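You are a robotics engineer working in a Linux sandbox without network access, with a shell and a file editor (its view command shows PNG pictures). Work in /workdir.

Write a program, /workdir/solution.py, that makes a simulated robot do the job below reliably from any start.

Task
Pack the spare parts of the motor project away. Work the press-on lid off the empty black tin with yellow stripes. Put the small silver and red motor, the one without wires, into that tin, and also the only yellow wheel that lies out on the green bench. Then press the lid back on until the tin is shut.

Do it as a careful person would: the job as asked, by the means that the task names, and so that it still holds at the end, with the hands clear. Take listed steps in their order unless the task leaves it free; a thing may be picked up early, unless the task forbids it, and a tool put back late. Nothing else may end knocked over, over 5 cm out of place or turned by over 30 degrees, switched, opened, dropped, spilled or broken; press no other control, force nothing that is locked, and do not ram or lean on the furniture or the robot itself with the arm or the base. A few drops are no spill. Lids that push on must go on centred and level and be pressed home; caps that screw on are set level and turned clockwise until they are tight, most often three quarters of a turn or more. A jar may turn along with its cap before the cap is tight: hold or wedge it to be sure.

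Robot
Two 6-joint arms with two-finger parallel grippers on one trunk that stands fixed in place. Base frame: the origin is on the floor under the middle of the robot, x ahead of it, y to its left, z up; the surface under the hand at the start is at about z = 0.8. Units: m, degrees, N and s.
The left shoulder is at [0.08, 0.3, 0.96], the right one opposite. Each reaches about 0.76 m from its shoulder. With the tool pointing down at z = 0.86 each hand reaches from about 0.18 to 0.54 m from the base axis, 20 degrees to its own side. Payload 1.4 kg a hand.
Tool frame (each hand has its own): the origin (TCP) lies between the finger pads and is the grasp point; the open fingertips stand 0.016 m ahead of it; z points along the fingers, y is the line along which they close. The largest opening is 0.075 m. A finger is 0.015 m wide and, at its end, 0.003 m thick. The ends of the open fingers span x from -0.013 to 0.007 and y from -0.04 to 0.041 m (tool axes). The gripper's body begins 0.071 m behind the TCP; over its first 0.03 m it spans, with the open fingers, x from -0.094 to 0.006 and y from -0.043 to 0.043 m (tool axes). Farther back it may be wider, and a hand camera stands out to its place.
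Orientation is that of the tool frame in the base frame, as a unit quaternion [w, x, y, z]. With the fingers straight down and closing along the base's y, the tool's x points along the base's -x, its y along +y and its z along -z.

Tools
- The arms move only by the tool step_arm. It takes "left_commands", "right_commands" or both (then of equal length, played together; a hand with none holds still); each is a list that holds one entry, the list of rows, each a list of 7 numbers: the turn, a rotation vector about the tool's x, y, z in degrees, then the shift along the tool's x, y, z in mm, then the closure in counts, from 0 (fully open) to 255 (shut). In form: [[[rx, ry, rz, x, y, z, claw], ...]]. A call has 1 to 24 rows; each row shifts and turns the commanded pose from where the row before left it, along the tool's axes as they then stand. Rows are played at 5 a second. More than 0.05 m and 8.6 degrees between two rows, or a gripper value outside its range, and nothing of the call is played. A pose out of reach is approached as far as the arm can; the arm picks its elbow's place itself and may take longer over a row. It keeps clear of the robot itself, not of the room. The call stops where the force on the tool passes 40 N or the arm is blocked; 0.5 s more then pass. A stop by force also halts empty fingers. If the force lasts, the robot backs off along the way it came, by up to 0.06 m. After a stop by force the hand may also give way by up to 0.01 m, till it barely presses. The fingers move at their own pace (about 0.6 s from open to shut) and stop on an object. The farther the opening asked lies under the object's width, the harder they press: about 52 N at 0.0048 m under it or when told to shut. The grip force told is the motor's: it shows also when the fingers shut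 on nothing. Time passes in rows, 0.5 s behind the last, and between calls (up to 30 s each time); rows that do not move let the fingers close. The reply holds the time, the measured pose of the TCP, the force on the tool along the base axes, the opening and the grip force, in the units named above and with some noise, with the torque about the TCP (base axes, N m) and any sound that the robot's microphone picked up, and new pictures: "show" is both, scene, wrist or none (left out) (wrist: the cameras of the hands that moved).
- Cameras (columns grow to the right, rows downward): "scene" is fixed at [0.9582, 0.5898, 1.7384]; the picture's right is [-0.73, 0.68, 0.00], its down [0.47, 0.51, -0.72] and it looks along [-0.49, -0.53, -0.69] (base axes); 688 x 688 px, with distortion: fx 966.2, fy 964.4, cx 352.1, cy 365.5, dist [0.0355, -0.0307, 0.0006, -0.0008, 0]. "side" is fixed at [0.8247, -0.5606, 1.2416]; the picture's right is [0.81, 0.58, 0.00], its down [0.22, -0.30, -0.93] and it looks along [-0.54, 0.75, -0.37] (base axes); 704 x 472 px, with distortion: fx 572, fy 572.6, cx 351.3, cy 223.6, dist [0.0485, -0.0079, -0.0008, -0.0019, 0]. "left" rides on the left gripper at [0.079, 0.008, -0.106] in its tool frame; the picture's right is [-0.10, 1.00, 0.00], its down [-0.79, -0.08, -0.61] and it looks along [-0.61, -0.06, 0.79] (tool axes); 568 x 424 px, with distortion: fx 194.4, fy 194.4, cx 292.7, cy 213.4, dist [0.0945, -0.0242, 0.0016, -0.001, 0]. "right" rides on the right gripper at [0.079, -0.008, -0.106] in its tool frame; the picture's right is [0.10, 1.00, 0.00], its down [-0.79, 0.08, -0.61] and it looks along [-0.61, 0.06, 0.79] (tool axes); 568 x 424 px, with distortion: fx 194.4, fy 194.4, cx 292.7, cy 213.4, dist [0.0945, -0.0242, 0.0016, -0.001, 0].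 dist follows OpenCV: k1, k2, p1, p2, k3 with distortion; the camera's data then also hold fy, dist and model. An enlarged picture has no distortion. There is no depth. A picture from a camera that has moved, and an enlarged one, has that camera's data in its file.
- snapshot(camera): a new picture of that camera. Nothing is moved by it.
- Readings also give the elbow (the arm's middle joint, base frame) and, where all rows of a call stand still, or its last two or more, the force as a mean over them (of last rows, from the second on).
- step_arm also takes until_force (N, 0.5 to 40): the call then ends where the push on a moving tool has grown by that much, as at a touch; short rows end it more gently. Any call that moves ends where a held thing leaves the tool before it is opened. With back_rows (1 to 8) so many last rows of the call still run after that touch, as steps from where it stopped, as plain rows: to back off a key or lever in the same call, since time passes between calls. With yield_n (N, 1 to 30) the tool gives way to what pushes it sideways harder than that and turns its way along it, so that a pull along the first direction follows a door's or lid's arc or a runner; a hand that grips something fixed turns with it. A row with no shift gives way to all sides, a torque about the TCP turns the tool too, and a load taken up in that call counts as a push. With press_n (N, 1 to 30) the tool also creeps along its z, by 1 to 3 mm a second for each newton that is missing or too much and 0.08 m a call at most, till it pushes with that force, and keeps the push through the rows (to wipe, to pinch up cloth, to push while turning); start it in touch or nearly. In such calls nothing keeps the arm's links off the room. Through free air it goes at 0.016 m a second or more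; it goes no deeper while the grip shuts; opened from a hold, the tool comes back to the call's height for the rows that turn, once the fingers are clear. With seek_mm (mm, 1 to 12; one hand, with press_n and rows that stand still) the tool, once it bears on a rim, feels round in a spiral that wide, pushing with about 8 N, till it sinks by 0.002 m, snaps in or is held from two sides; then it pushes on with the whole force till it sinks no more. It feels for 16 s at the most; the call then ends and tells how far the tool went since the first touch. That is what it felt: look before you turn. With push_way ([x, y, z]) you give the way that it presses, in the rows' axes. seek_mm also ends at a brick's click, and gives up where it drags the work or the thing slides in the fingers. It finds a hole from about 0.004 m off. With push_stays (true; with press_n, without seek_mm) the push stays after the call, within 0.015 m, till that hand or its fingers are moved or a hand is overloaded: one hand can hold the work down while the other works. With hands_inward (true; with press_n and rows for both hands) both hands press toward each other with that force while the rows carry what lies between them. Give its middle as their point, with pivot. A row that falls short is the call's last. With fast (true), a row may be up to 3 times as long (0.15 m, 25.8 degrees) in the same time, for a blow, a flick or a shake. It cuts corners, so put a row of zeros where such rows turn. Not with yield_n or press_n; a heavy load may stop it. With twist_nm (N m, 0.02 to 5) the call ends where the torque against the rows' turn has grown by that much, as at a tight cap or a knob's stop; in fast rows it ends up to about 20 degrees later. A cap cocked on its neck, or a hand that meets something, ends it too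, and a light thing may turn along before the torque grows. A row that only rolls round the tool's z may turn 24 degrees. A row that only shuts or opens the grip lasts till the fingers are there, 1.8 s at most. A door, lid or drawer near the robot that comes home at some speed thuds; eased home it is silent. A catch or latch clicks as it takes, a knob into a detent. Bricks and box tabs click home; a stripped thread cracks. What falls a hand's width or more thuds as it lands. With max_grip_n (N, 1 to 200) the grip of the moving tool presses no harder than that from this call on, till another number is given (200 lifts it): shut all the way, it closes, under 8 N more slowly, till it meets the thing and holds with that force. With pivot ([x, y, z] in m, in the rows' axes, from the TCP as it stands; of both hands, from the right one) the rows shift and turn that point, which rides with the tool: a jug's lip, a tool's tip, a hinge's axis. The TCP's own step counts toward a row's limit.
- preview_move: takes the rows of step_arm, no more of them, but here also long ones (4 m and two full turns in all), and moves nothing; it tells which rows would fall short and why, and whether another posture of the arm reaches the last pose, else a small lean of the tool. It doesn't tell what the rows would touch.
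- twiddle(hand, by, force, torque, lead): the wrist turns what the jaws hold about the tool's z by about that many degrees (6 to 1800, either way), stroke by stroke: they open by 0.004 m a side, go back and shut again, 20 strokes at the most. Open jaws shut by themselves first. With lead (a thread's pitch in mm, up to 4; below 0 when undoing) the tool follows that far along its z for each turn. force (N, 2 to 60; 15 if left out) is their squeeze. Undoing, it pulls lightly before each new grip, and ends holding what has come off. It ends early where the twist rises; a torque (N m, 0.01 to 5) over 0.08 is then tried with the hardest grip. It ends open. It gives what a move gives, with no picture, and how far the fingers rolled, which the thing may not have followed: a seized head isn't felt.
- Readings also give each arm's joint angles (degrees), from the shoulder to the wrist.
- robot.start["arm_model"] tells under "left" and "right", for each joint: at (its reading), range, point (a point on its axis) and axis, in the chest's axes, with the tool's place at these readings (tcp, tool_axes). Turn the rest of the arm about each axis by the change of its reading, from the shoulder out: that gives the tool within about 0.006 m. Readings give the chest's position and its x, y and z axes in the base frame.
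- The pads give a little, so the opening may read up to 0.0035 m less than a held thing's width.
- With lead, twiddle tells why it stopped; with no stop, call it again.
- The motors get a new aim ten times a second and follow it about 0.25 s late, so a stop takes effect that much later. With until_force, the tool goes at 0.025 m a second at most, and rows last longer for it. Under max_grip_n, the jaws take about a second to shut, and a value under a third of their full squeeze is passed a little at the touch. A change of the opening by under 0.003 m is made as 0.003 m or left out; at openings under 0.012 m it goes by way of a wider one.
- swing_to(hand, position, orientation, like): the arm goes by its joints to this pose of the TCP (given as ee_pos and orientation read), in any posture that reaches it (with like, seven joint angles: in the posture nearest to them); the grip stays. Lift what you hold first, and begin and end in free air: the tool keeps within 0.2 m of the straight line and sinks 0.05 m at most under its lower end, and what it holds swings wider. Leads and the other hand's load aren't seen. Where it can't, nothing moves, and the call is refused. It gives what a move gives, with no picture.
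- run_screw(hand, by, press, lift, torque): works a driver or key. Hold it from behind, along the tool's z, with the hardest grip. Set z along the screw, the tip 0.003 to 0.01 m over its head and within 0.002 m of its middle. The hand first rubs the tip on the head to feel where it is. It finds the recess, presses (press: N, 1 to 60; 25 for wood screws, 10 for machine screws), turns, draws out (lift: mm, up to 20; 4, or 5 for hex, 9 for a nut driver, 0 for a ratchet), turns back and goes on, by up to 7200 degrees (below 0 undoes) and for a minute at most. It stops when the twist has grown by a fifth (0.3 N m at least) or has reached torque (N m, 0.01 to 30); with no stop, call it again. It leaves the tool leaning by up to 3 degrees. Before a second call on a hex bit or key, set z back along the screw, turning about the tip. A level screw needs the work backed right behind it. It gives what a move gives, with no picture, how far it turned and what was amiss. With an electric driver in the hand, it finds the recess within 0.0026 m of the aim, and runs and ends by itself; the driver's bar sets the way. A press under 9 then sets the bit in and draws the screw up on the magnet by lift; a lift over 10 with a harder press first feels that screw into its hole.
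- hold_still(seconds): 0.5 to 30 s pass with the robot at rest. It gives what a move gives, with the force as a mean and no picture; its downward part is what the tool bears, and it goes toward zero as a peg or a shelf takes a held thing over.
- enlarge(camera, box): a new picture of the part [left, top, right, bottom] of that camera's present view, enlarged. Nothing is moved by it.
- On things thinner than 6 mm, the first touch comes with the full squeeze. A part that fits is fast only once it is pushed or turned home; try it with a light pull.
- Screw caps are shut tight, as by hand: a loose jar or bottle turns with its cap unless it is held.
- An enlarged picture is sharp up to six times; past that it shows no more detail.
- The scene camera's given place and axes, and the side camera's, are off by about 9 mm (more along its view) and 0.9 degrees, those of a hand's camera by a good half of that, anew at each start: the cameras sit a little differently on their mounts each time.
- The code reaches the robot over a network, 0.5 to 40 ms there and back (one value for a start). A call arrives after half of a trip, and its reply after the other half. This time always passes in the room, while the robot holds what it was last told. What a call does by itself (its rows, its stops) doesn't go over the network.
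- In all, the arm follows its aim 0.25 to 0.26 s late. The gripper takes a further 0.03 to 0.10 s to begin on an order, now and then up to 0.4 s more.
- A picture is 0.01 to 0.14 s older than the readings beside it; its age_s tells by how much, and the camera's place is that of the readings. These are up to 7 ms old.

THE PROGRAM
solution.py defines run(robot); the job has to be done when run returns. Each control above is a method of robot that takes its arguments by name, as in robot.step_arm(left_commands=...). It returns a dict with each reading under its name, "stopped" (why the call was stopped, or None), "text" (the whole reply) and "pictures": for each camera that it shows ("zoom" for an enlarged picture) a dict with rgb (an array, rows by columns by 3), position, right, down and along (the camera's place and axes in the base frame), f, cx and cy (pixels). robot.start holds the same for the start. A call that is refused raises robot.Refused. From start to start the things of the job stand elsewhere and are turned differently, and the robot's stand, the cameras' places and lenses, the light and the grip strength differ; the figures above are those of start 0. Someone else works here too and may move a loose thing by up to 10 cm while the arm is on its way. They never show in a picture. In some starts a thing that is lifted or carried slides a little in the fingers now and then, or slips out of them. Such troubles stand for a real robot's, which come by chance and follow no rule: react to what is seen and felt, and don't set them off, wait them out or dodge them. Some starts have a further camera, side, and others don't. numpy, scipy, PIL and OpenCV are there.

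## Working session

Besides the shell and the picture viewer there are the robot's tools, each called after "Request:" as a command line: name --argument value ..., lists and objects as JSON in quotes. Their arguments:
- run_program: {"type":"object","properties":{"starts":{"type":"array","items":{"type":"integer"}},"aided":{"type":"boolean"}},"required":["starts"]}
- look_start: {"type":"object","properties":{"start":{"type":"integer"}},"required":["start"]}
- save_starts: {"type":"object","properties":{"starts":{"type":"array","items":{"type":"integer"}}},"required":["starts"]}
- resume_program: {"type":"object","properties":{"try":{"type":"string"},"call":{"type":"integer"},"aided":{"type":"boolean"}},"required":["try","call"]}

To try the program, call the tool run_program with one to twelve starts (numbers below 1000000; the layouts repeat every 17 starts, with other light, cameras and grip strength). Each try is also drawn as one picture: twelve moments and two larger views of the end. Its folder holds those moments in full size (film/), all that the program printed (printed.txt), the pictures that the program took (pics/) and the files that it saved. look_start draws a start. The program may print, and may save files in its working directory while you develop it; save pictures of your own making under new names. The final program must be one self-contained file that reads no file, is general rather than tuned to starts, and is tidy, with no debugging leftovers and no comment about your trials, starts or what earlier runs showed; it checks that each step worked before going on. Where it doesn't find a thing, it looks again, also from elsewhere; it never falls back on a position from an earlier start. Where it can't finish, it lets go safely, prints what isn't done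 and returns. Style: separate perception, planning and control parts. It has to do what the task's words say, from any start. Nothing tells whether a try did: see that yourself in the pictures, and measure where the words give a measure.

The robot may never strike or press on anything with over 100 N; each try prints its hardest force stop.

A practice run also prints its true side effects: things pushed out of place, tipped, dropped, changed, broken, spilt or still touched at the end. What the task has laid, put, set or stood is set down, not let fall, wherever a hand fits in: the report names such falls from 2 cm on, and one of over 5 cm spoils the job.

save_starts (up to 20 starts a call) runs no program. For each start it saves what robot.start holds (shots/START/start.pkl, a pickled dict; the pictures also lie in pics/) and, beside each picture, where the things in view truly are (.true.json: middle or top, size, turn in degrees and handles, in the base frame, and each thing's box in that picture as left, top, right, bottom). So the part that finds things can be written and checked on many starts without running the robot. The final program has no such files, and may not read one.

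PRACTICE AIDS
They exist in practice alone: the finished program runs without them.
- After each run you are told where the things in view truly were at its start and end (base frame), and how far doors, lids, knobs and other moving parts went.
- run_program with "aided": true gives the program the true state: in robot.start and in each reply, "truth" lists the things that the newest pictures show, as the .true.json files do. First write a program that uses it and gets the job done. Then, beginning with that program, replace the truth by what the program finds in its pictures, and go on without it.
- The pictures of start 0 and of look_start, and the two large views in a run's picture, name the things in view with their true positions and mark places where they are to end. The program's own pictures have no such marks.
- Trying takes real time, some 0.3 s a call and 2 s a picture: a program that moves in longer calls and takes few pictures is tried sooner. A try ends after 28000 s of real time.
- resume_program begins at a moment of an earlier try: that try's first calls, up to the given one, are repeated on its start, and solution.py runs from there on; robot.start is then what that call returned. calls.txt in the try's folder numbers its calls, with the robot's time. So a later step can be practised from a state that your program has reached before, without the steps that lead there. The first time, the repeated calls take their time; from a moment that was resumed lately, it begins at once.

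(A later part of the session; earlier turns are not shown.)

```bash
cd /workdir && cat dev/build.py && wc -l src/*.py && cat src/e_job.py
```

```text
import glob,sys,re
parts=[open(f).read() for f in sorted(glob.glob('/workdir/src/[a-e]_*.py'))]
src=''.join(parts)
if 'final' in sys.argv:
    src=''.join(l for l in src.splitlines(True) if not l.rstrip().endswith('#D'))
else:
    src+='\n\n'+open('/workdir/dev/debug.py').read()
    for a in sys.argv[1:]: src+='\n'+open(a).read()
open('/workdir/solution.py','w').write(src); compile(src,'s','exec'); print(len(src.splitlines()),'lines')
  111 src/a_head.py
  515 src/b_see.py
  154 src/c_plan.py
  238 src/d_ctl.py
  582 src/e_job.py
 1600 total
# ---------------------------------------------------------------- the job

@dataclass(frozen=True)
class Grip:
    """How a thing is taken off the bench: the squeeze, the widths that mean it is held, the play (mm) that the fingers
    have along the grip and across it, the tilts to choose from, and the ways to come at it (an opening and its yaws)."""
    force: float
    widths: tuple
    play: tuple
    tilts: tuple
    ways: tuple


GRIPS = {
    LID: Grip(25, (0.064, 0.074), (2.5, 1.8), (20, 14, 26, 32), ((0.075, ANY_YAW),)),
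    WHEEL: Grip(25, (0.022, 0.033), (2.5, 3.5), (20, 10, 0, 30, -10, 38, -20, 45), ((0.050, ANY_YAW), (0.042, ANY_YAW))),
    MOTOR: Grip(30, (0.013, 0.040), (4.5, 4.5), (10, 20, 0, 30, -10, 38, -20, -30, 45),
                ((0.046, lengthwise(0, 10, 20, 30, 40)), (0.038, lengthwise(0, 10, 20, 30)), (0.054, lengthwise(80, 90)))),
}
LID_WIDTHS = (0.066, 0.0698)
ENTRY_TILTS = (23, 28, 33, 38)
WORK_AREA = bench_grid((0.20, 0.70), (-0.48, 0.48), 0.003)
LOOKOUTS = ((0.42, 0.10), (0.42, 0.34), (0.32, 0.12), (0.48, 0.22))


def around(point, radius):
    return WORK_AREA[apart(WORK_AREA, point) < radius]


class Job:
    def __init__(self, robot):
        self.robot = robot
        self.arms = [Arm(robot, side, self.hear) for side in ("left", "right")]
        self.fixed_cameras = [name for name in ("scene", "side") if name in robot.start["pictures"]]
        self.known = {}
        self.left_hand_at = {}
        self.tin_fit = None
        self.latched, self.pressed = True, False
        self.parked = set()

    # -- finding things

    def hear(self, sound):
        """The lid pops as it comes loose and snaps as it goes home."""
        if "pop" in sound or "snap" in sound:
            self.latched = sound.rfind("snap") > sound.rfind("pop")
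            dbg("    heard", sound)  #D

    def spot(self, kind, wide, enlarge, places):
        """The thing's fit among the likeliest places of a wide view, or None."""
        def examine(guess):
            close = enlarge(guess.p + kind.middle, kind.bound + 0.015)
            fit = close and recognise(close, kind, guess)
            log_fit(kind, close, guess, fit)  #D
            proven = fit and all(fit.share(name) > least for name, least in kind.proof)
            return fit if proven and abs(fit.pose.p[2] - BENCH) < 0.04 else None

        return best_of(map(examine, candidates(wide, kind, places, 3)))

    def fixed_view(self, camera):
        return View(self.robot.snapshot(camera=camera)["pictures"][camera])

    def spot_from_afar(self, kind, camera, places):
        wide = self.fixed_view(camera)

        def enlarge(point, half):
            picture = close_up(self.robot, camera, wide, point, half)
            return picture and View(picture)

        return self.spot(kind, wide, enlarge, places)

    def spot_by_hand(self, kind, arm, places):
        return self.spot(kind, arm.wide_view(), arm.close_view, places)

    def glance(self, kind, arms, places=WORK_AREA):
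        """Look for a thing with the fixed cameras and those of these arms, as they stand."""
        fit = best_of(itertools.chain((self.spot_from_afar(kind, name, places) for name in self.fixed_cameras),
                                      (self.spot_by_hand(kind, arm, places) for arm in arms)))
        return fit and self.note(kind, fit)

    def search(self, kind):
        """Look for a thing from here and then from other places; gives its pose, or None."""
        found = self.glance(kind, self.arms)
        for (x, y), arm in itertools.product(LOOKOUTS, self.arms):
            if not found:
                place = standing([x, y * arm.outward, BENCH])
                self.hover(arm, Stance(bearing(place.p - arm.links.base), 10).over(place, HOVER + 0.02))
                found = self.glance(kind, [arm])
        return found

    def find(self, kind):
        """Where a thing was last seen; it is searched for if that is not known."""
        if kind not in self.known and not self.search(kind):
            raise Setback(f"the {kind.name} is nowhere to be seen")
        return self.known[kind]

    def note(self, kind, fit):
        if kind is TIN:
            self.tin_fit = fit
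        self.left_hand_at.pop(kind, None)
        self.known[kind] = Pose(fit.pose.p, fit.pose.R if kind is MOTOR else np.eye(3))
        return self.known[kind]

    @property
    def tin_is_open(self):
        return self.tin_fit.offset is None

    def look(self, arm, kind, floor=None):
        """Measure a thing with a hand's camera.

        `floor` is the bench's height, if the hand has felt it; the steeper the view, the more that tells of the distance.
        """
        guess = self.known.pop(kind)
        view = arm.close_view(guess.p + kind.middle, kind.bound + 0.012)
        if view:
            arm.hide_load(view)
        fit = view and recognise(view, kind, guess)
        log_fit(kind, view, guess, fit, arm)  #D
        fit = fit or self.spot_by_hand(kind, arm, around(guess.p, 0.16))
        if not fit:
            raise Setback(f"the {kind.name} is not where it was")
        if floor is not None:
            x, y, z = unit(fit.pose.p + UP * kind.height - arm.camera)
            run = max(1 / z, 2 * z)
            fit.pose.p = fit.pose.p + (floor - fit.pose.p[2]) * np.array([x * run, y * run, 1])
        elif kind is not MOTOR:
            fit.pose = arm.level_by(fit.pose)
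        return self.note(kind, fit)

    def obstacles(self, but=None):
        return [(kind, pose) for kind, pose in self.known.items() if kind is not but]

    # -- bringing a hand to a thing

    def park(self, arm):
        if arm not in self.parked:
            arm.rise()
            arm.travel(Stance(-25 * arm.outward, 0).over(standing([0.33, 0.37 * arm.outward, BENCH]), HOVER + 0.03))
            self.parked.add(arm)

    def hover(self, arm, pose):
        for other in self.arms:
            if other is not arm:
                self.park(other)
        self.parked.discard(arm)
        arm.rise()
        arm.travel(pose)

    def engage(self, kind, arms, plan):
        """Bring the best placed hand over a thing, following it if it has been moved; plan(arm, thing) gives a stance."""
        for _ in range(5):
            thing = on_bench(self.find(kind))
            options = [(arm, stance) for arm in arms for stance in [plan(arm, thing)] if stance]
            if not options:
                del self.known[kind]
                raise Setback(f"the {kind.name} is out of reach")
            arm, stance = max(options, key=lambda option: option[1].merit)
            dbg("engage", kind.name, arm.side, stance.yaw, stance.tilt, stance.opening, round(stance.merit), thing.p * 1000)  #D
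            self.hover(arm, stance.over(thing, HOVER))
            seen = self.look(arm, kind)
            if apart(seen.p, thing.p) < 0.03 and seen.angle_to(thing) < 20 and (kind is TIN or self.has_room(arm, stance, kind)):
                return arm, stance
        raise Setback(f"the {kind.name} cannot be got at")

    def has_room(self, arm, stance, kind):
        """Whether the hand can go down to a thing; a tin close to that is measured with the same camera first."""
        tin = self.find(TIN)
        if apart(tin.p, self.known[kind].p) < 0.16:
            fit = self.spot_by_hand(TIN, arm, around(tin.p, 0.06))
            if fit:
                self.note(TIN, fit)
        dbg("  room", stance.room(self.known[kind], 0.002, self.obstacles(kind)))  #D
        return stance.room(self.known[kind], 0.002, self.obstacles(kind)) > 0.002

    def line_up(self, arm, kind, aim, tolerance):
        """Go to aim(thing), and look and correct until the hand is seen to be there."""
        for _ in range(4):
            arm.place(aim(self.known[kind]), tolerance)
            error, _ = arm.miss(aim(self.look(arm, kind)))
            dbg("  line_up", kind.name, "h %.1f" % ((arm.tip[2] - self.known[kind].p[2]) / MM), "err", (error[:3] / MM).round(1), np.degrees(error[3:]).round(1))  #D
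            if apart(error, 0) > 0.02:
                raise Setback(f"the {kind.name} has moved")
            if np.all(np.abs(error) < 2 * tolerance) or kind is MOTOR and abs(error[1]) < 0.004:
                return

    def stance_at_tin(self, arm, kind, tin):
        """How this arm would bring a thing to the tin, or None if it cannot."""
        if kind is not LID:
            return arm.stance(tin, 0.035, ENTRY_TILTS)
        return arm.stance(tin, TIN_TOP, (arm.load_tilt,) if arm.load is LID else GRIPS[LID].tilts)

    def carry_to_tin(self, arm):
        kind = arm.load
        _, stance = self.engage(TIN, [arm], lambda arm, tin: self.stance_at_tin(arm, kind, tin))
        self.check_held(kind)
        if not self.tin_is_open:
            raise Setback("the tin is not open")
        return stance

    # -- taking and laying down

    def holder(self, kind):
        """The arm that holds this thing, if one still does."""
        for arm in self.arms:
            if arm.load is kind:
                low, high = GRIPS[kind].widths
                if low < arm.width < high:
                    return arm
                self.let_go_of_load(arm)
        return None

    def let_go_of_load(self, arm):
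        self.left_hand_at[arm.load] = arm.tip
        arm.load = None

    def check_held(self, kind):
        if not self.holder(kind):
            raise Setback(f"the {kind.name} is not in the hand")

    def stance_to_fetch(self, arm, kind, thing):
        """How this arm would take a thing off the bench; it counts for much that it also reaches the tin."""
        grip, onward = GRIPS[kind], self.stance_at_tin(arm, kind, self.find(TIN))
        tilts = (onward.tilt, *grip.tilts) if onward and kind is LID else grip.tilts
        stances = []
        for rank, (opening, yaws) in enumerate(grip.ways):
            stance = arm.stance(thing, 0.002, tilts, yaws=yaws, opening=opening, obstacles=self.obstacles(kind))
            if stance:
                stance.merit += (100 + onward.merit if onward else 0) - 10 * rank
                stances.append(stance)
        return max(stances, key=lambda stance: stance.merit, default=None)

    def straddle(self, arm, kind, stance):
        """Set the open fingertips on the bench, one on each side of a thing."""
        play = np.array(GRIPS[kind].play)
        close, start = within(*play * 0.4, 2, 0.4), 0.006 if kind is MOTOR else 0.003
        self.line_up(arm, kind, lambda thing: stance.over(thing, 0.050), within(3, 3, 4))
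        self.line_up(arm, kind, lambda thing: stance.over(thing, kind.height + 0.008), close)
        for leeway in (1, 1, 1.3, 1.6):
            floor = arm.touch_down(stance.over(self.known[kind], stance.heel + start), start + 0.018) - stance.heel
            dbg("  floor", "%.1f" % ((floor - self.known[kind].p[2]) / MM))  #D
            if floor - self.known[kind].p[2] > 0.009:
                raise Setback(f"the hand did not get down to the {kind.name}")
            error, _ = arm.miss(stance.over(self.look(arm, kind, floor), 0))
            dbg("  at bench", kind.name, (error[:2] / MM).round(1))  #D
            if apart(error, 0) > 0.025:
                raise Setback(f"the {kind.name} has moved")
            if np.all(np.abs(error[:2]) < leeway * play * MM):
                return
            arm.slide(arm.pose.moved(UP * 0.008))
            arm.place(stance.over(self.known[kind], stance.heel + 0.007), close)
            start = 0.002
        raise Setback(f"the fingers do not get round the {kind.name}")

    def fetch(self, kind):
        """Take a thing off the bench; gives the arm that holds it."""
        arm, stance = self.engage(kind, self.arms, lambda arm, thing: self.stance_to_fetch(arm, kind, thing))
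        stance.ahead = 0.003 * np.sign(stance.tilt)
        arm.grip(stance.opening)
        self.straddle(arm, kind, stance)
        arm.grip(0, GRIPS[kind].force)
        arm.load, arm.load_pose = kind, arm.pose.inverse() @ self.known.pop(kind)
        dbg("  gripped", kind.name, arm.width)  #D
        self.check_held(kind)
        arm.rise()
        self.check_held(kind)
        return arm

    def lay_down(self, arm, shared=False):
        """Set what the hand holds down on bare bench; `shared` means that both hands should reach it there."""
        kind, opening = arm.load, min(round(arm.width + 0.025, 3), arm.FULL_WIDTH)
        bases = [a.links.base for a in (self.arms if shared else [arm])]
        spots = rank_spots(arm.tip, self.obstacles(), bases, kind.radius + 0.06)
        tilts, yaws = arm.load_tilt + np.array([0, -8, 8, -16, 16]), lengthwise(0, 10, 20) if shared else ANY_YAW
        for _ in range(6):
            views = [arm.wide_view(), *map(self.fixed_view, self.fixed_cameras)]
            bare = np.any([looks_bare(view, spots, kind.radius + 0.03) for view in views], 0)
            dbg("  spots", len(spots), bare.sum(), "tilt", tilts[0])  #D
            options = ((spot, arm.stance(spot, 0.002, tilts, yaws=yaws, opening=opening, obstacles=self.obstacles()))
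                       for spot in map(standing, spots[np.argsort(~bare, kind="stable")][:12]))
            spot, stance = next(((spot, stance) for spot, stance in options
                                 if stance and stance.room(spot, 0.002, self.obstacles()) > 0.003), (None, None))
            if not stance:
                break
            self.hover(arm, stance.over(spot, HOVER))
            if looks_bare(arm.wide_view(), spot.p[None], kind.radius + 0.012)[0]:
                arm.place(stance.over(spot, 0.022), within(3, 3, 3))
                floor = arm.touch_down(stance.over(spot, 0.020), 0.045) - stance.heel
                self.check_held(kind)
                laid = arm.pose @ arm.load_pose
                self.let_go_of_load(arm)
                arm.grip(opening)
                self.known[kind] = Pose(np.array([*laid.p[:2], floor]), yawed(bearing(laid.R[:, 0]) * (kind is MOTOR)))
                arm.rise(0.05, 0.006)
                self.look(arm, kind)
                return
            spots = spots[apart(spots, spot.p) > 0.05]
        raise Setback(f"no bare place was found for the {kind.name}")

    def in_hand(self, kind):
        """An arm that holds the thing and reaches the tin; if need be, the thing changes hands by way of the bench."""
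        arm = self.holder(kind) or self.fetch(kind)
        if not self.stance_at_tin(arm, kind, self.find(TIN)):
            self.lay_down(arm, shared=True)
            arm = self.fetch(kind)
        return arm

    # -- opening the tin

    def engage_lid_on_tin(self):
        """Bring a hand over the lid; if that lies askew, so that the fingers close across the way it has shifted."""
        def plan(arm, tin):
            offset, yaws = np.zeros(3) if self.tin_is_open else self.tin_fit.offset, ANY_YAW
            if apart(offset, 0) > 0.004:
                yaws = [(yaw, 40 * abs(np.cross(heading(yaw), unit(offset * [1, 1, 0]))[2])) for yaw, _ in ANY_YAW]
            return arm.stance(tin, TIN_TOP, GRIPS[LID].tilts, yaws=yaws)

        return self.engage(TIN, self.arms, plan)

    def lever_lid(self, arm):
        """Pinch the lid's edge lightly, slide the fingertips down on to the tin's rim, then squeeze and rock."""
        arm.grip(0.063, 8)
        s = "w %.1f" % (arm.width / MM)  #D
        if self.latched and arm.width > LID_WIDTHS[0]:
            arm.push_down(10)
            s += " push %.1f" % (arm.width / MM)  #D
        arm.grip(0.063, 200 if self.latched else GRIPS[LID].force)
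        s += " full %.1f" % (arm.width / MM)  #D
        for angle in (5, 5, -8, -8):
            if self.latched and LID_WIDTHS[0] < arm.width < LID_WIDTHS[1]:
                arm.tip_back(angle, 10)
                s += " tip %.1f" % (arm.width / MM)  #D
        dbg("  pry", s, self.latched)  #D

    def lift_lid(self, arm, tin, lid):
        """Lift the gripped lid; if it snaps back or the tin is seen to come along, lower it again. Tells whether it is off."""
        grasp, self.latched = arm.pose, False
        for lift in (0.008, 0.016, 0.028):
            if not self.latched:
                arm.slide(grasp.moved(UP * lift), 0.004)
        if arm.width < LID_WIDTHS[0]:
            raise Setback("the lid is not in the hand")
        if not self.latched:
            carried = arm.pose @ grasp.inverse() @ tin
            view = arm.close_view(carried.p + TIN.middle, TIN.bound + 0.012)
            log_fit(TIN, view, carried, lid_on_tin(view, [carried]), arm)  #D
            self.latched = lid_on_tin(view, [carried]) is not None
        if not self.latched:
            arm.load, arm.load_pose = LID, grasp.inverse() @ lid
            arm.rise()
            self.measure_held_lid(arm)
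            self.latched = self.look(arm, TIN).p[2] > tin.p[2] + 0.012
        if self.latched:
            arm.load, self.known[TIN] = None, tin
            arm.place(grasp.moved(UP * 0.003), within(2, 2, 2))
        return not self.latched

    def take_lid(self, arm, stance, pry):
        """Take the lid off the tin; one that is latched only with `pry`.

        The grip's width tells whether the fingertips are over the lid's edge, on it, or under it on the tin.
        """
        def lid(tin):
            return tin.moved(UP * TIN_TOP + (0 if self.tin_is_open else self.tin_fit.offset * [1, 1, 0]))

        def aim(tin):
            return stance.over(lid(tin), height - TIN_TOP + stance.ahead * np.tan(np.radians(stance.tilt)))

        stance.ahead, yaw = 0.0035, stance.yaw
        arm.grip(0.075)
        for height, tolerance in ((0.094, within(2, 2, 3)), (0.081, within(1, 0.7, 1.5, 0.5))):
            self.line_up(arm, TIN, aim, tolerance)
        height = 0.0704
        for attempt in range(1, 13):
            if self.tin_is_open or self.latched and not pry:
                return
            self.line_up(arm, TIN, aim, within(0.8, 0.8, 0.4, 0.3))
            tin, before = self.known[TIN], arm.pose
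            dbg("  pry h %.1f latched %s offset" % (height / MM, self.latched), self.tin_fit.offset is not None and self.tin_fit.offset / MM)  #D
            with contextlib.suppress(Setback):
                if self.latched:
                    self.lever_lid(arm)
                else:
                    arm.grip(0, GRIPS[LID].force)
            width = arm.width
            unheard = attempt % 4 == 0 and width < LID_WIDTHS[1]
            if width > LID_WIDTHS[0] and (unheard or not self.latched) and self.lift_lid(arm, tin, lid(tin)):
                return
            arm.grip(0.075)
            arm.slide(before.moved(UP * 0.008))
            height += -0.001 if width < LID_WIDTHS[0] else 0.0006 if width > LID_WIDTHS[1] else -0.0001
            stance.yaw = yaw + (0, 8, -8)[attempt % 3]
            self.look(arm, TIN)
        raise Setback("the lid does not come off")

    def measure_held_lid(self, arm):
        self.check_held(LID)
        guess = arm.pose @ arm.load_pose
        view = arm.close_view(guess.p, 0.045)
        fit = inspect_lid(view, [guess])
        log_fit(LID, view, guess, fit, arm)  #D
        if fit:
            arm.load_pose = arm.pose.inverse() @ fit.pose
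        dbg("  lid in hand", fit and arm.load_pose.p / MM, fit and round(fit.pose.lean, 1), round(arm.load_tilt))  #D

    def open_tin(self):
        if not self.holder(LID):
            arm, stance = self.engage_lid_on_tin()
            if not self.tin_is_open:
                self.take_lid(arm, stance, pry=True)
        if self.holder(LID):
            self.lay_down(self.holder(LID))

    # -- filling the tin

    def put_in_tin(self, arm, kind):
        """Reach as deep into the tin as the fingers fit, and open them there."""
        stance = self.carry_to_tin(arm)
        opening = arm.width + 0.005
        depth, stance.ahead = deepest_entry(stance.tilt, opening)
        self.line_up(arm, TIN, lambda tin: stance.over(tin, TIN_TOP + 0.014), within(1.5, 1.5, 3))
        above = arm.pose
        for share in (0.4, 1.0):
            arm.place(stance.over(self.known[TIN], TIN_TOP - share * depth), within(1.5, 1.5, 2))
        dbg("  in tin", stance.tilt, "%.0f" % (depth / MM), arm.miss(stance.over(self.known[TIN], TIN_TOP - depth))[0][:3] / MM, arm.width)  #D
        self.check_held(kind)
        self.let_go_of_load(arm)
        arm.grip(opening)
        arm.grip(opening - 0.004)
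        dbg("  released", arm.width, arm.reply[arm.side + "_finger_force"])  #D
        arm.slide(above, 0.006)
        arm.rise()
        arm.grip(0.075)

    def stow(self, kind):
        """What lies in the tin cannot be seen: a thing is in it if it left the hand there and is not on the bench."""
        tin = self.find(TIN)
        if not self.holder(kind) and kind in self.left_hand_at and apart(self.left_hand_at[kind], tin.p) < 0.06:
            if not self.search(kind):
                return
        arm = self.in_hand(kind)
        self.put_in_tin(arm, kind)
        if self.glance(kind, [arm], around(self.known[TIN].p, 0.12)):
            raise Setback(f"the {kind.name} lies beside the tin")

    # -- shutting the tin

    def seat_lid(self, arm):
        """Lay the held lid on the tin, centred and level; gives the stance that the hand had."""
        def aim(gap):
            def pose(tin):
                lid = stance.over(tin, TIN_TOP) @ arm.load_pose
                return Pose(tin.p + UP * (TIN_TOP + gap), upright(lid.axis).T @ lid.R) @ arm.load_pose.inverse()
            return pose

        self.measure_held_lid(arm)
        stance = self.carry_to_tin(arm)
        self.measure_held_lid(arm)
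        self.line_up(arm, TIN, aim(0.030), within(1.5, 1.5, 3))
        self.line_up(arm, TIN, aim(0.012), within(0.6, 0.6, 1.5, 0.5))
        self.measure_held_lid(arm)
        tin = self.known[TIN]
        target = aim(0.005)(tin)
        for _ in range(4):
            arm.place(target, within(0.4, 0.4, 0.8, 0.5))
            view = arm.close_view(tin.p + TIN.middle, TIN.bound + 0.012)
            fit = lid_on_tin(view, [tin])
            log_fit(TIN, view, tin, fit, arm)  #D
            dbg("  seat offset", fit and fit.offset / MM)  #D
            if not fit or apart(fit.offset, 0) < 0.0008 and fit.offset[2] < 0.0045:
                break
            target = target.moved(arm.tip - target.apply(TIP) + UP * 0.003 - fit.offset)
        self.check_held(LID)
        self.let_go_of_load(arm)
        arm.grip(0.075)
        arm.rise(TIN_TOP + 0.025, 0.005)
        self.look(arm, TIN)
        return stance

    def press_lid(self, arm, stance):
        """Press the lid's middle with the shut fingertips, ever harder, until it snaps home."""
        stance.ahead = 0.004
        arm.grip(0, 30)
        for height in (0.014, 0.0075):
            arm.place(stance.over(self.known[TIN], TIN_TOP + height), within(1, 1, 1))
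        with contextlib.suppress(Setback):
            for force in (5, 12, 18, 24, 30, 34, 38):
                if not self.latched:
                    arm.push_down(force)
                    dbg("  press", force, (arm.tip - self.known[TIN].p) / MM)  #D
            arm.push_down(0)
        self.pressed = True
        arm.rise(TIN_TOP + 0.03)
        arm.grip(0.075)
        self.look(arm, TIN)

    def lid_is_within(self, shift, lift):
        """Whether the lid was last seen this close to its home."""
        dbg("  lid offset", self.tin_fit.offset is not None and self.tin_fit.offset / MM)  #D
        return not self.tin_is_open and apart(self.tin_fit.offset, 0) < shift and self.tin_fit.offset[2] < lift

    def shut_tin(self):
        """A lid that lies askew, or that would not go home under a press, is taken up and laid on anew."""
        self.find(TIN)
        if not self.holder(LID) and not self.tin_is_open:
            arm, stance = self.engage_lid_on_tin()
            self.line_up(arm, TIN, lambda tin: stance.over(tin, TIN_TOP + 0.025), within(2, 2, 3))
            if not self.latched and (self.pressed or not self.lid_is_within(0.002, 0.005)):
                self.take_lid(arm, stance, pry=False)
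        if self.holder(LID) or self.tin_is_open:
            self.latched = self.pressed = False
            arm = self.in_hand(LID)
            stance = self.seat_lid(arm)
        if not self.latched:
            if not self.lid_is_within(0.002, 0.005):
                raise Setback("the lid does not lie centred")
            self.press_lid(arm, stance)
        if not (self.latched and self.lid_is_within(0.003, 0.003)):
            self.latched = False
            raise Setback("the lid has not snapped home")

    # -- the course of the job

    def prepare(self):
        for arm in self.arms:
            for _ in range(4):
                if not arm.calibrated and not arm.calibrate():
                    arm.travel(arm.pose.moved([0.02, 0, 0.02]))
        for arm in self.arms:
            self.park(arm)
        for arm in self.arms:
            if not arm.calibrated and not arm.calibrate():
                raise Setback(f"the {arm.side} camera does not see its fingertips")
        for kind in (TIN, MOTOR, WHEEL):
            self.glance(kind, self.arms)

    def recover(self):
        """Get the hands free and up, keeping hold of what they carry; they are to come from another side next time."""
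        for kind in GRIPS:
            self.holder(kind)
        self.known.pop(TIN, None)
        for arm in self.arms:
            arm.shunned.append(arm.pose)
            if arm.load is None and arm.width > 0.06:
                arm.grip(0.075)
            arm.rise()
            if arm.load is None:
                arm.grip(0.075)

    def persist(self, step, tries=7):
        for _ in range(tries):
            try:
                step()
                return True
            except (Setback, self.robot.Refused) as setback:
                print(f"Setback: {setback}")
                with contextlib.suppress(Setback, self.robot.Refused):
                    self.recover()
        return False

    def clear_hands(self):
        for arm in self.arms:
            if arm.load and self.holder(arm.load):
                self.lay_down(arm)
            self.park(arm)

    def do(self):
        steps = [("getting ready", self.prepare),
                 ("taking the lid off", self.open_tin),
                 ("putting the motor in", lambda: self.stow(MOTOR)),
                 ("putting the wheel in", lambda: self.stow(WHEEL)),
                 ("pressing the lid on", self.shut_tin)]
        while steps and self.persist(steps[0][1]):
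            dbg("DONE", steps[0][0])  #D
            steps.pop(0)
        self.persist(self.clear_hands)
        print("Not done: " + ", ".join(name for name, _ in steps) if steps else "The parts are packed and the tin is shut.")


def run(robot):
    robot = Spy(robot)  #D
    Job(robot).do()
    finish()  #D
```

```bash
cd /workdir && cat src/a_head.py src/c_plan.py
```

```text
"""Pack the spare motor and the yellow wheel into the tin, and press its lid back on.

The arms' readings are too rough for this work, so every grip is steered by the hand's own camera,
which is first tied to the fingertips that it sees. Shapes are given in mm, all else in m, N and degrees.
"""
import contextlib
import copy
import functools
import itertools
from dataclasses import dataclass
from typing import Callable

import cv2
import numpy as np
from scipy.ndimage import gaussian_filter1d, map_coordinates
from scipy.spatial.transform import Rotation

MM = 1e-3
UP = np.array([0.0, 0.0, 1.0])
BENCH = 0.80


# ---------------------------------------------------------------- geometry

def unit(v):
    v = np.asarray(v, float)
    return v / np.linalg.norm(v, axis=-1, keepdims=True)


def turn(vector):
    return Rotation.from_rotvec(vector).as_matrix()


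def turn_vector(matrix):
    return Rotation.from_matrix(matrix).as_rotvec()


def yawed(yaw):
    return turn(UP * np.radians(yaw))


def upright(axis):
    """The smallest rotation that takes the vertical to `axis`."""
    cross = np.cross(UP, unit(axis))
    sine = np.linalg.norm(cross)
    return np.eye(3) if sine < 1e-9 else turn(cross / sine * np.arctan2(sine, unit(axis)[2]))


def heading(yaw):
    angle = np.radians(yaw)
    return np.stack([np.cos(angle), np.sin(angle), np.zeros_like(angle)], -1)


def bearing(vector):
    return np.degrees(np.arctan2(vector[1], vector[0]))


def apart(a, b):
    """The level distance between points."""
    return np.linalg.norm((np.asarray(a) - b)[..., :2], axis=-1)


def ring(radius, height, count=12):
    """Points of a level circle that is given in mm."""
    return (heading(np.arange(count) * 360 / count) * radius + UP * height) * MM


def bench_grid(x_range, y_range, step):
    x, y = np.meshgrid(np.arange(*x_range, step), np.arange(*y_range, step))
    return np.column_stack([x.ravel(), y.ravel(), np.full(x.size, BENCH)])


@dataclass
class Pose:
    p: np.ndarray
    R: np.ndarray

    def __matmul__(self, other):
        return Pose(self.p + self.R @ other.p, self.R @ other.R)

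    def inverse(self):
        return Pose(-self.R.T @ self.p, self.R.T)

    def apply(self, points):
        return np.asarray(points, float) @ self.R.T + self.p

    def moved(self, shift=(0, 0, 0), spin=(0, 0, 0)):
        return Pose(self.p + np.asarray(shift, float), turn(spin) @ self.R)

    def toward(self, other, share):
        return self.moved((other.p - self.p) * share, turn_vector(other.R @ self.R.T) * share)

    def angle_to(self, other):
        return np.degrees(np.linalg.norm(turn_vector(other.R @ self.R.T)))

    @property
    def axis(self):
        return self.R[:, 2]

    @property
    def lean(self):
        return np.degrees(np.arccos(np.clip(self.R[2, 2], -1, 1)))


IDENTITY = Pose(np.zeros(3), np.eye(3))


def standing(point):
    return Pose(np.array(point, float), np.eye(3))


# ---------------------------------------------------------------- planning

HOVER = 0.115
TIN_TOP = 0.071
ANY_YAW = tuple((yaw, 0) for yaw in range(-180, 180, 10))


def lengthwise(*offsets):
    """Yaws that lie this far off a thing's length, each with its cost."""
    return tuple(sorted({(end + side * off, off ** 2 / 40) for end in (0, 180) for off in offsets for side in (-1, 1)}))


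class Links:
    """One arm's kinematics. Joints, in radians: swivel, shoulder, elbow, wrist pitch, wrist yaw, roll."""
    REACH_OUT, UPPER, LOWER, WRIST, HAND, CRANK = 0.02, 0.264, 0.2522, 0.074, 0.1662, 0.044

    def __init__(self, base):
        self.base = np.array(base, float)

    def forward(self, joints):
        """The tool's pose, and its Jacobian (shift, turn)."""
        swivel, shoulder, elbow, pitch, yaw, roll = joints
        out = heading(np.degrees(swivel))
        across = np.cross(UP, out)
        upper, lower, wrist = (np.sin(a) * out + np.cos(a) * UP for a in np.cumsum([shoulder, elbow, pitch]))
        pivots = self.base + np.cumsum([0 * UP, self.REACH_OUT * out, self.UPPER * upper, self.LOWER * lower,
                                        self.WRIST * wrist, 0 * UP], 0)
        z = np.cos(yaw) * wrist + np.sin(yaw) * across
        yaw_axis = np.cross(wrist, across)
        x = -turn(-z * roll) @ yaw_axis
        tcp = pivots[-1] + self.HAND * z + self.CRANK * x
        axes = np.array([UP, across, across, across, yaw_axis, -z])
        return Pose(tcp, np.column_stack([x, np.cross(z, x), z])), np.hstack([np.cross(axes, tcp - pivots), axes]).T

    def solve(self, pose):
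        """The joints for a tool pose; beyond reach, those of the stretched arm."""
        x, _, z = pose.R.T
        wrist = pose.p - self.HAND * z - self.CRANK * x - self.base
        swivel = np.arctan2(wrist[1], wrist[0])
        out = np.array([np.cos(swivel), np.sin(swivel), 0])
        slope = np.arctan2(z @ out, z[2]) % (2 * np.pi)
        yaw_axis = np.sin(slope) * UP - np.cos(slope) * out
        radius = wrist @ out - self.REACH_OUT - self.WRIST * np.sin(slope)
        height = wrist[2] - self.WRIST * np.cos(slope)
        bend = (radius ** 2 + height ** 2 - self.UPPER ** 2 - self.LOWER ** 2) / (2 * self.UPPER * self.LOWER)
        elbow = np.arccos(np.clip(bend, -1, 1))
        shoulder = np.arctan2(radius, height) - np.arctan2(self.LOWER * np.sin(elbow), self.UPPER + self.LOWER * np.cos(elbow))
        yaw = np.arcsin(z[1] * out[0] - z[0] * out[1])
        roll = np.arctan2(np.cross(yaw_axis, x) @ z, -yaw_axis @ x)
        return np.array([swivel, shoulder, elbow, slope - shoulder - elbow, yaw, roll])

    def margin(self, pose):
        """Degrees to spare before a joint's limit, or before the arm is too straight to be steered."""
        _, _, elbow, pitch, yaw, roll = np.degrees(self.solve(pose))
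        return min(86 - abs(pitch - 13.75), 78 - abs(yaw), 114 - abs(roll), 0.7 * (elbow - 25), 158 - elbow)


def on_bench(thing):
    return Pose(np.array([*thing.p[:2], BENCH]), thing.R)


def tool_axes(yaw, tilt):
    """Fingers down, leaning by `tilt` toward the heading `yaw`; the hand's camera trails behind them."""
    return Rotation.from_euler("yz", [-tilt, yaw], degrees=True).as_matrix() @ np.diag([-1.0, 1, -1])


@dataclass
class Stance:
    """How a hand stands to a thing, in the thing's own frame."""
    yaw: float
    tilt: float
    opening: float = 0.075
    ahead: float = 0.0
    merit: float = 0.0

    def over(self, thing, height):
        """The tool's pose with the fingertips this high over the thing's foot, and `ahead` of its middle."""
        axes = tool_axes(self.yaw, self.tilt)
        return thing @ Pose(heading(self.yaw) * self.ahead + UP * height - axes @ TIP, axes)

    def room(self, thing, height, obstacles):
        """The least distance from the hand to upright things, given as (kind, pose)."""
        points = self.over(on_bench(thing), height).apply(hand_points(self.opening))
        return min((np.maximum(apart(points, pose.p) - kind.radius, points[:, 2] - BENCH - kind.height).min()
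                    for kind, pose in obstacles), default=1.0)

    @property
    def heel(self):
        """How far the lowest corner of the fingertips lies under their middle."""
        return 0.006 * abs(np.sin(np.radians(self.tilt)))


CAMERA = np.array([0.079, 0.0, -0.106])


def finger_points(width):
    sections = np.array(FINGER_SECTIONS)
    points = []
    for back in np.arange(0, 63, 2.0):
        far, thick = (np.interp(back, sections[:, 0], sections[:, k]) for k in (1, 2))
        points += [[x, side * (width / MM / 2 + y), 16 - back]
                   for x in np.linspace(far, 6, 5) for y in (0, thick) for side in (-1, 1)]
    return np.array(points) * MM


@functools.lru_cache(maxsize=None)
def hand_points(width):
    """Points on the fingers, the gripper's body, the camera and its line of sight, in the tool frame."""
    body = itertools.product(np.linspace(-0.095, 0.006, 5), np.linspace(-0.043, 0.043, 4), [-0.066])
    camera = CAMERA + np.array(list(itertools.product([-0.02, 0.02], repeat=3)))
    return np.vstack([finger_points(width), list(body), camera, np.linspace(TIP, CAMERA, 14)])


def choose_stance(links, thing, height, tilts, yaws=ANY_YAW, opening=0.075, obstacles=(), shunned=()):
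    """The stance with most room for the joints and the hand, or None; one that lacks room comes last.

    The first tilt is the one preferred; each yaw comes with a cost, and so do poses near the `shunned` ones.
    """
    thing, stances = on_bench(thing), []
    outward = unit((thing.p - links.base) * [1, 1, 0])
    for (yaw, cost), tilt in itertools.product(yaws, tilts):
        stance = Stance(yaw, tilt, opening)
        low = stance.over(thing, height)
        margin = min(links.margin(low), links.margin(stance.over(thing, HOVER)))
        if margin >= 0:
            room = stance.room(thing, height, obstacles)
            cost += 12 * sum(low.angle_to(pose) < 15 and apart(low.p, pose.p) < 0.06 for pose in shunned)
            cost += 0.6 * abs(tilt - tilts[0]) + 1000 * (room < 0.003)
            stance.merit = min(margin, 18) + min(room / MM, 25) + 3 * outward @ thing.R @ heading(yaw) - cost
            stances.append(stance)
    return max(stances, key=lambda stance: stance.merit, default=None)


def deepest_entry(tilt, width, mouth=0.031):
    """How deep fingers this wide apart get into the tin, and how far past its middle their tips then are."""
    points = (finger_points(width) - TIP) @ tool_axes(0, tilt).T
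    for depth in np.arange(0.060, 0.010, -0.001):
        inside = points[points[:, 2] < depth]
        ahead = min(np.arange(-0.008, 0.0081, 0.001), key=lambda x: apart(inside, [-x, 0, 0]).max())
        if apart(inside, [-ahead, 0, 0]).max() < mouth:
            return depth, ahead
    return 0.010, 0.0


def rank_spots(near, obstacles, bases, room):
    """Places on the bench with this much room round them and in easy reach from these shoulders, nearest first."""
    spots = bench_grid((0.28, 0.56), (-0.42, 0.43), 0.02)
    for kind, pose in obstacles:
        spots = spots[apart(spots, pose.p) > kind.radius + room]
    for base in bases:
        spots = spots[(apart(spots, base) > 0.29) & (apart(spots, base) < 0.50)]
    return spots[np.argsort(apart(spots, near) + np.max([apart(spots, base) for base in bases], 0))]
```

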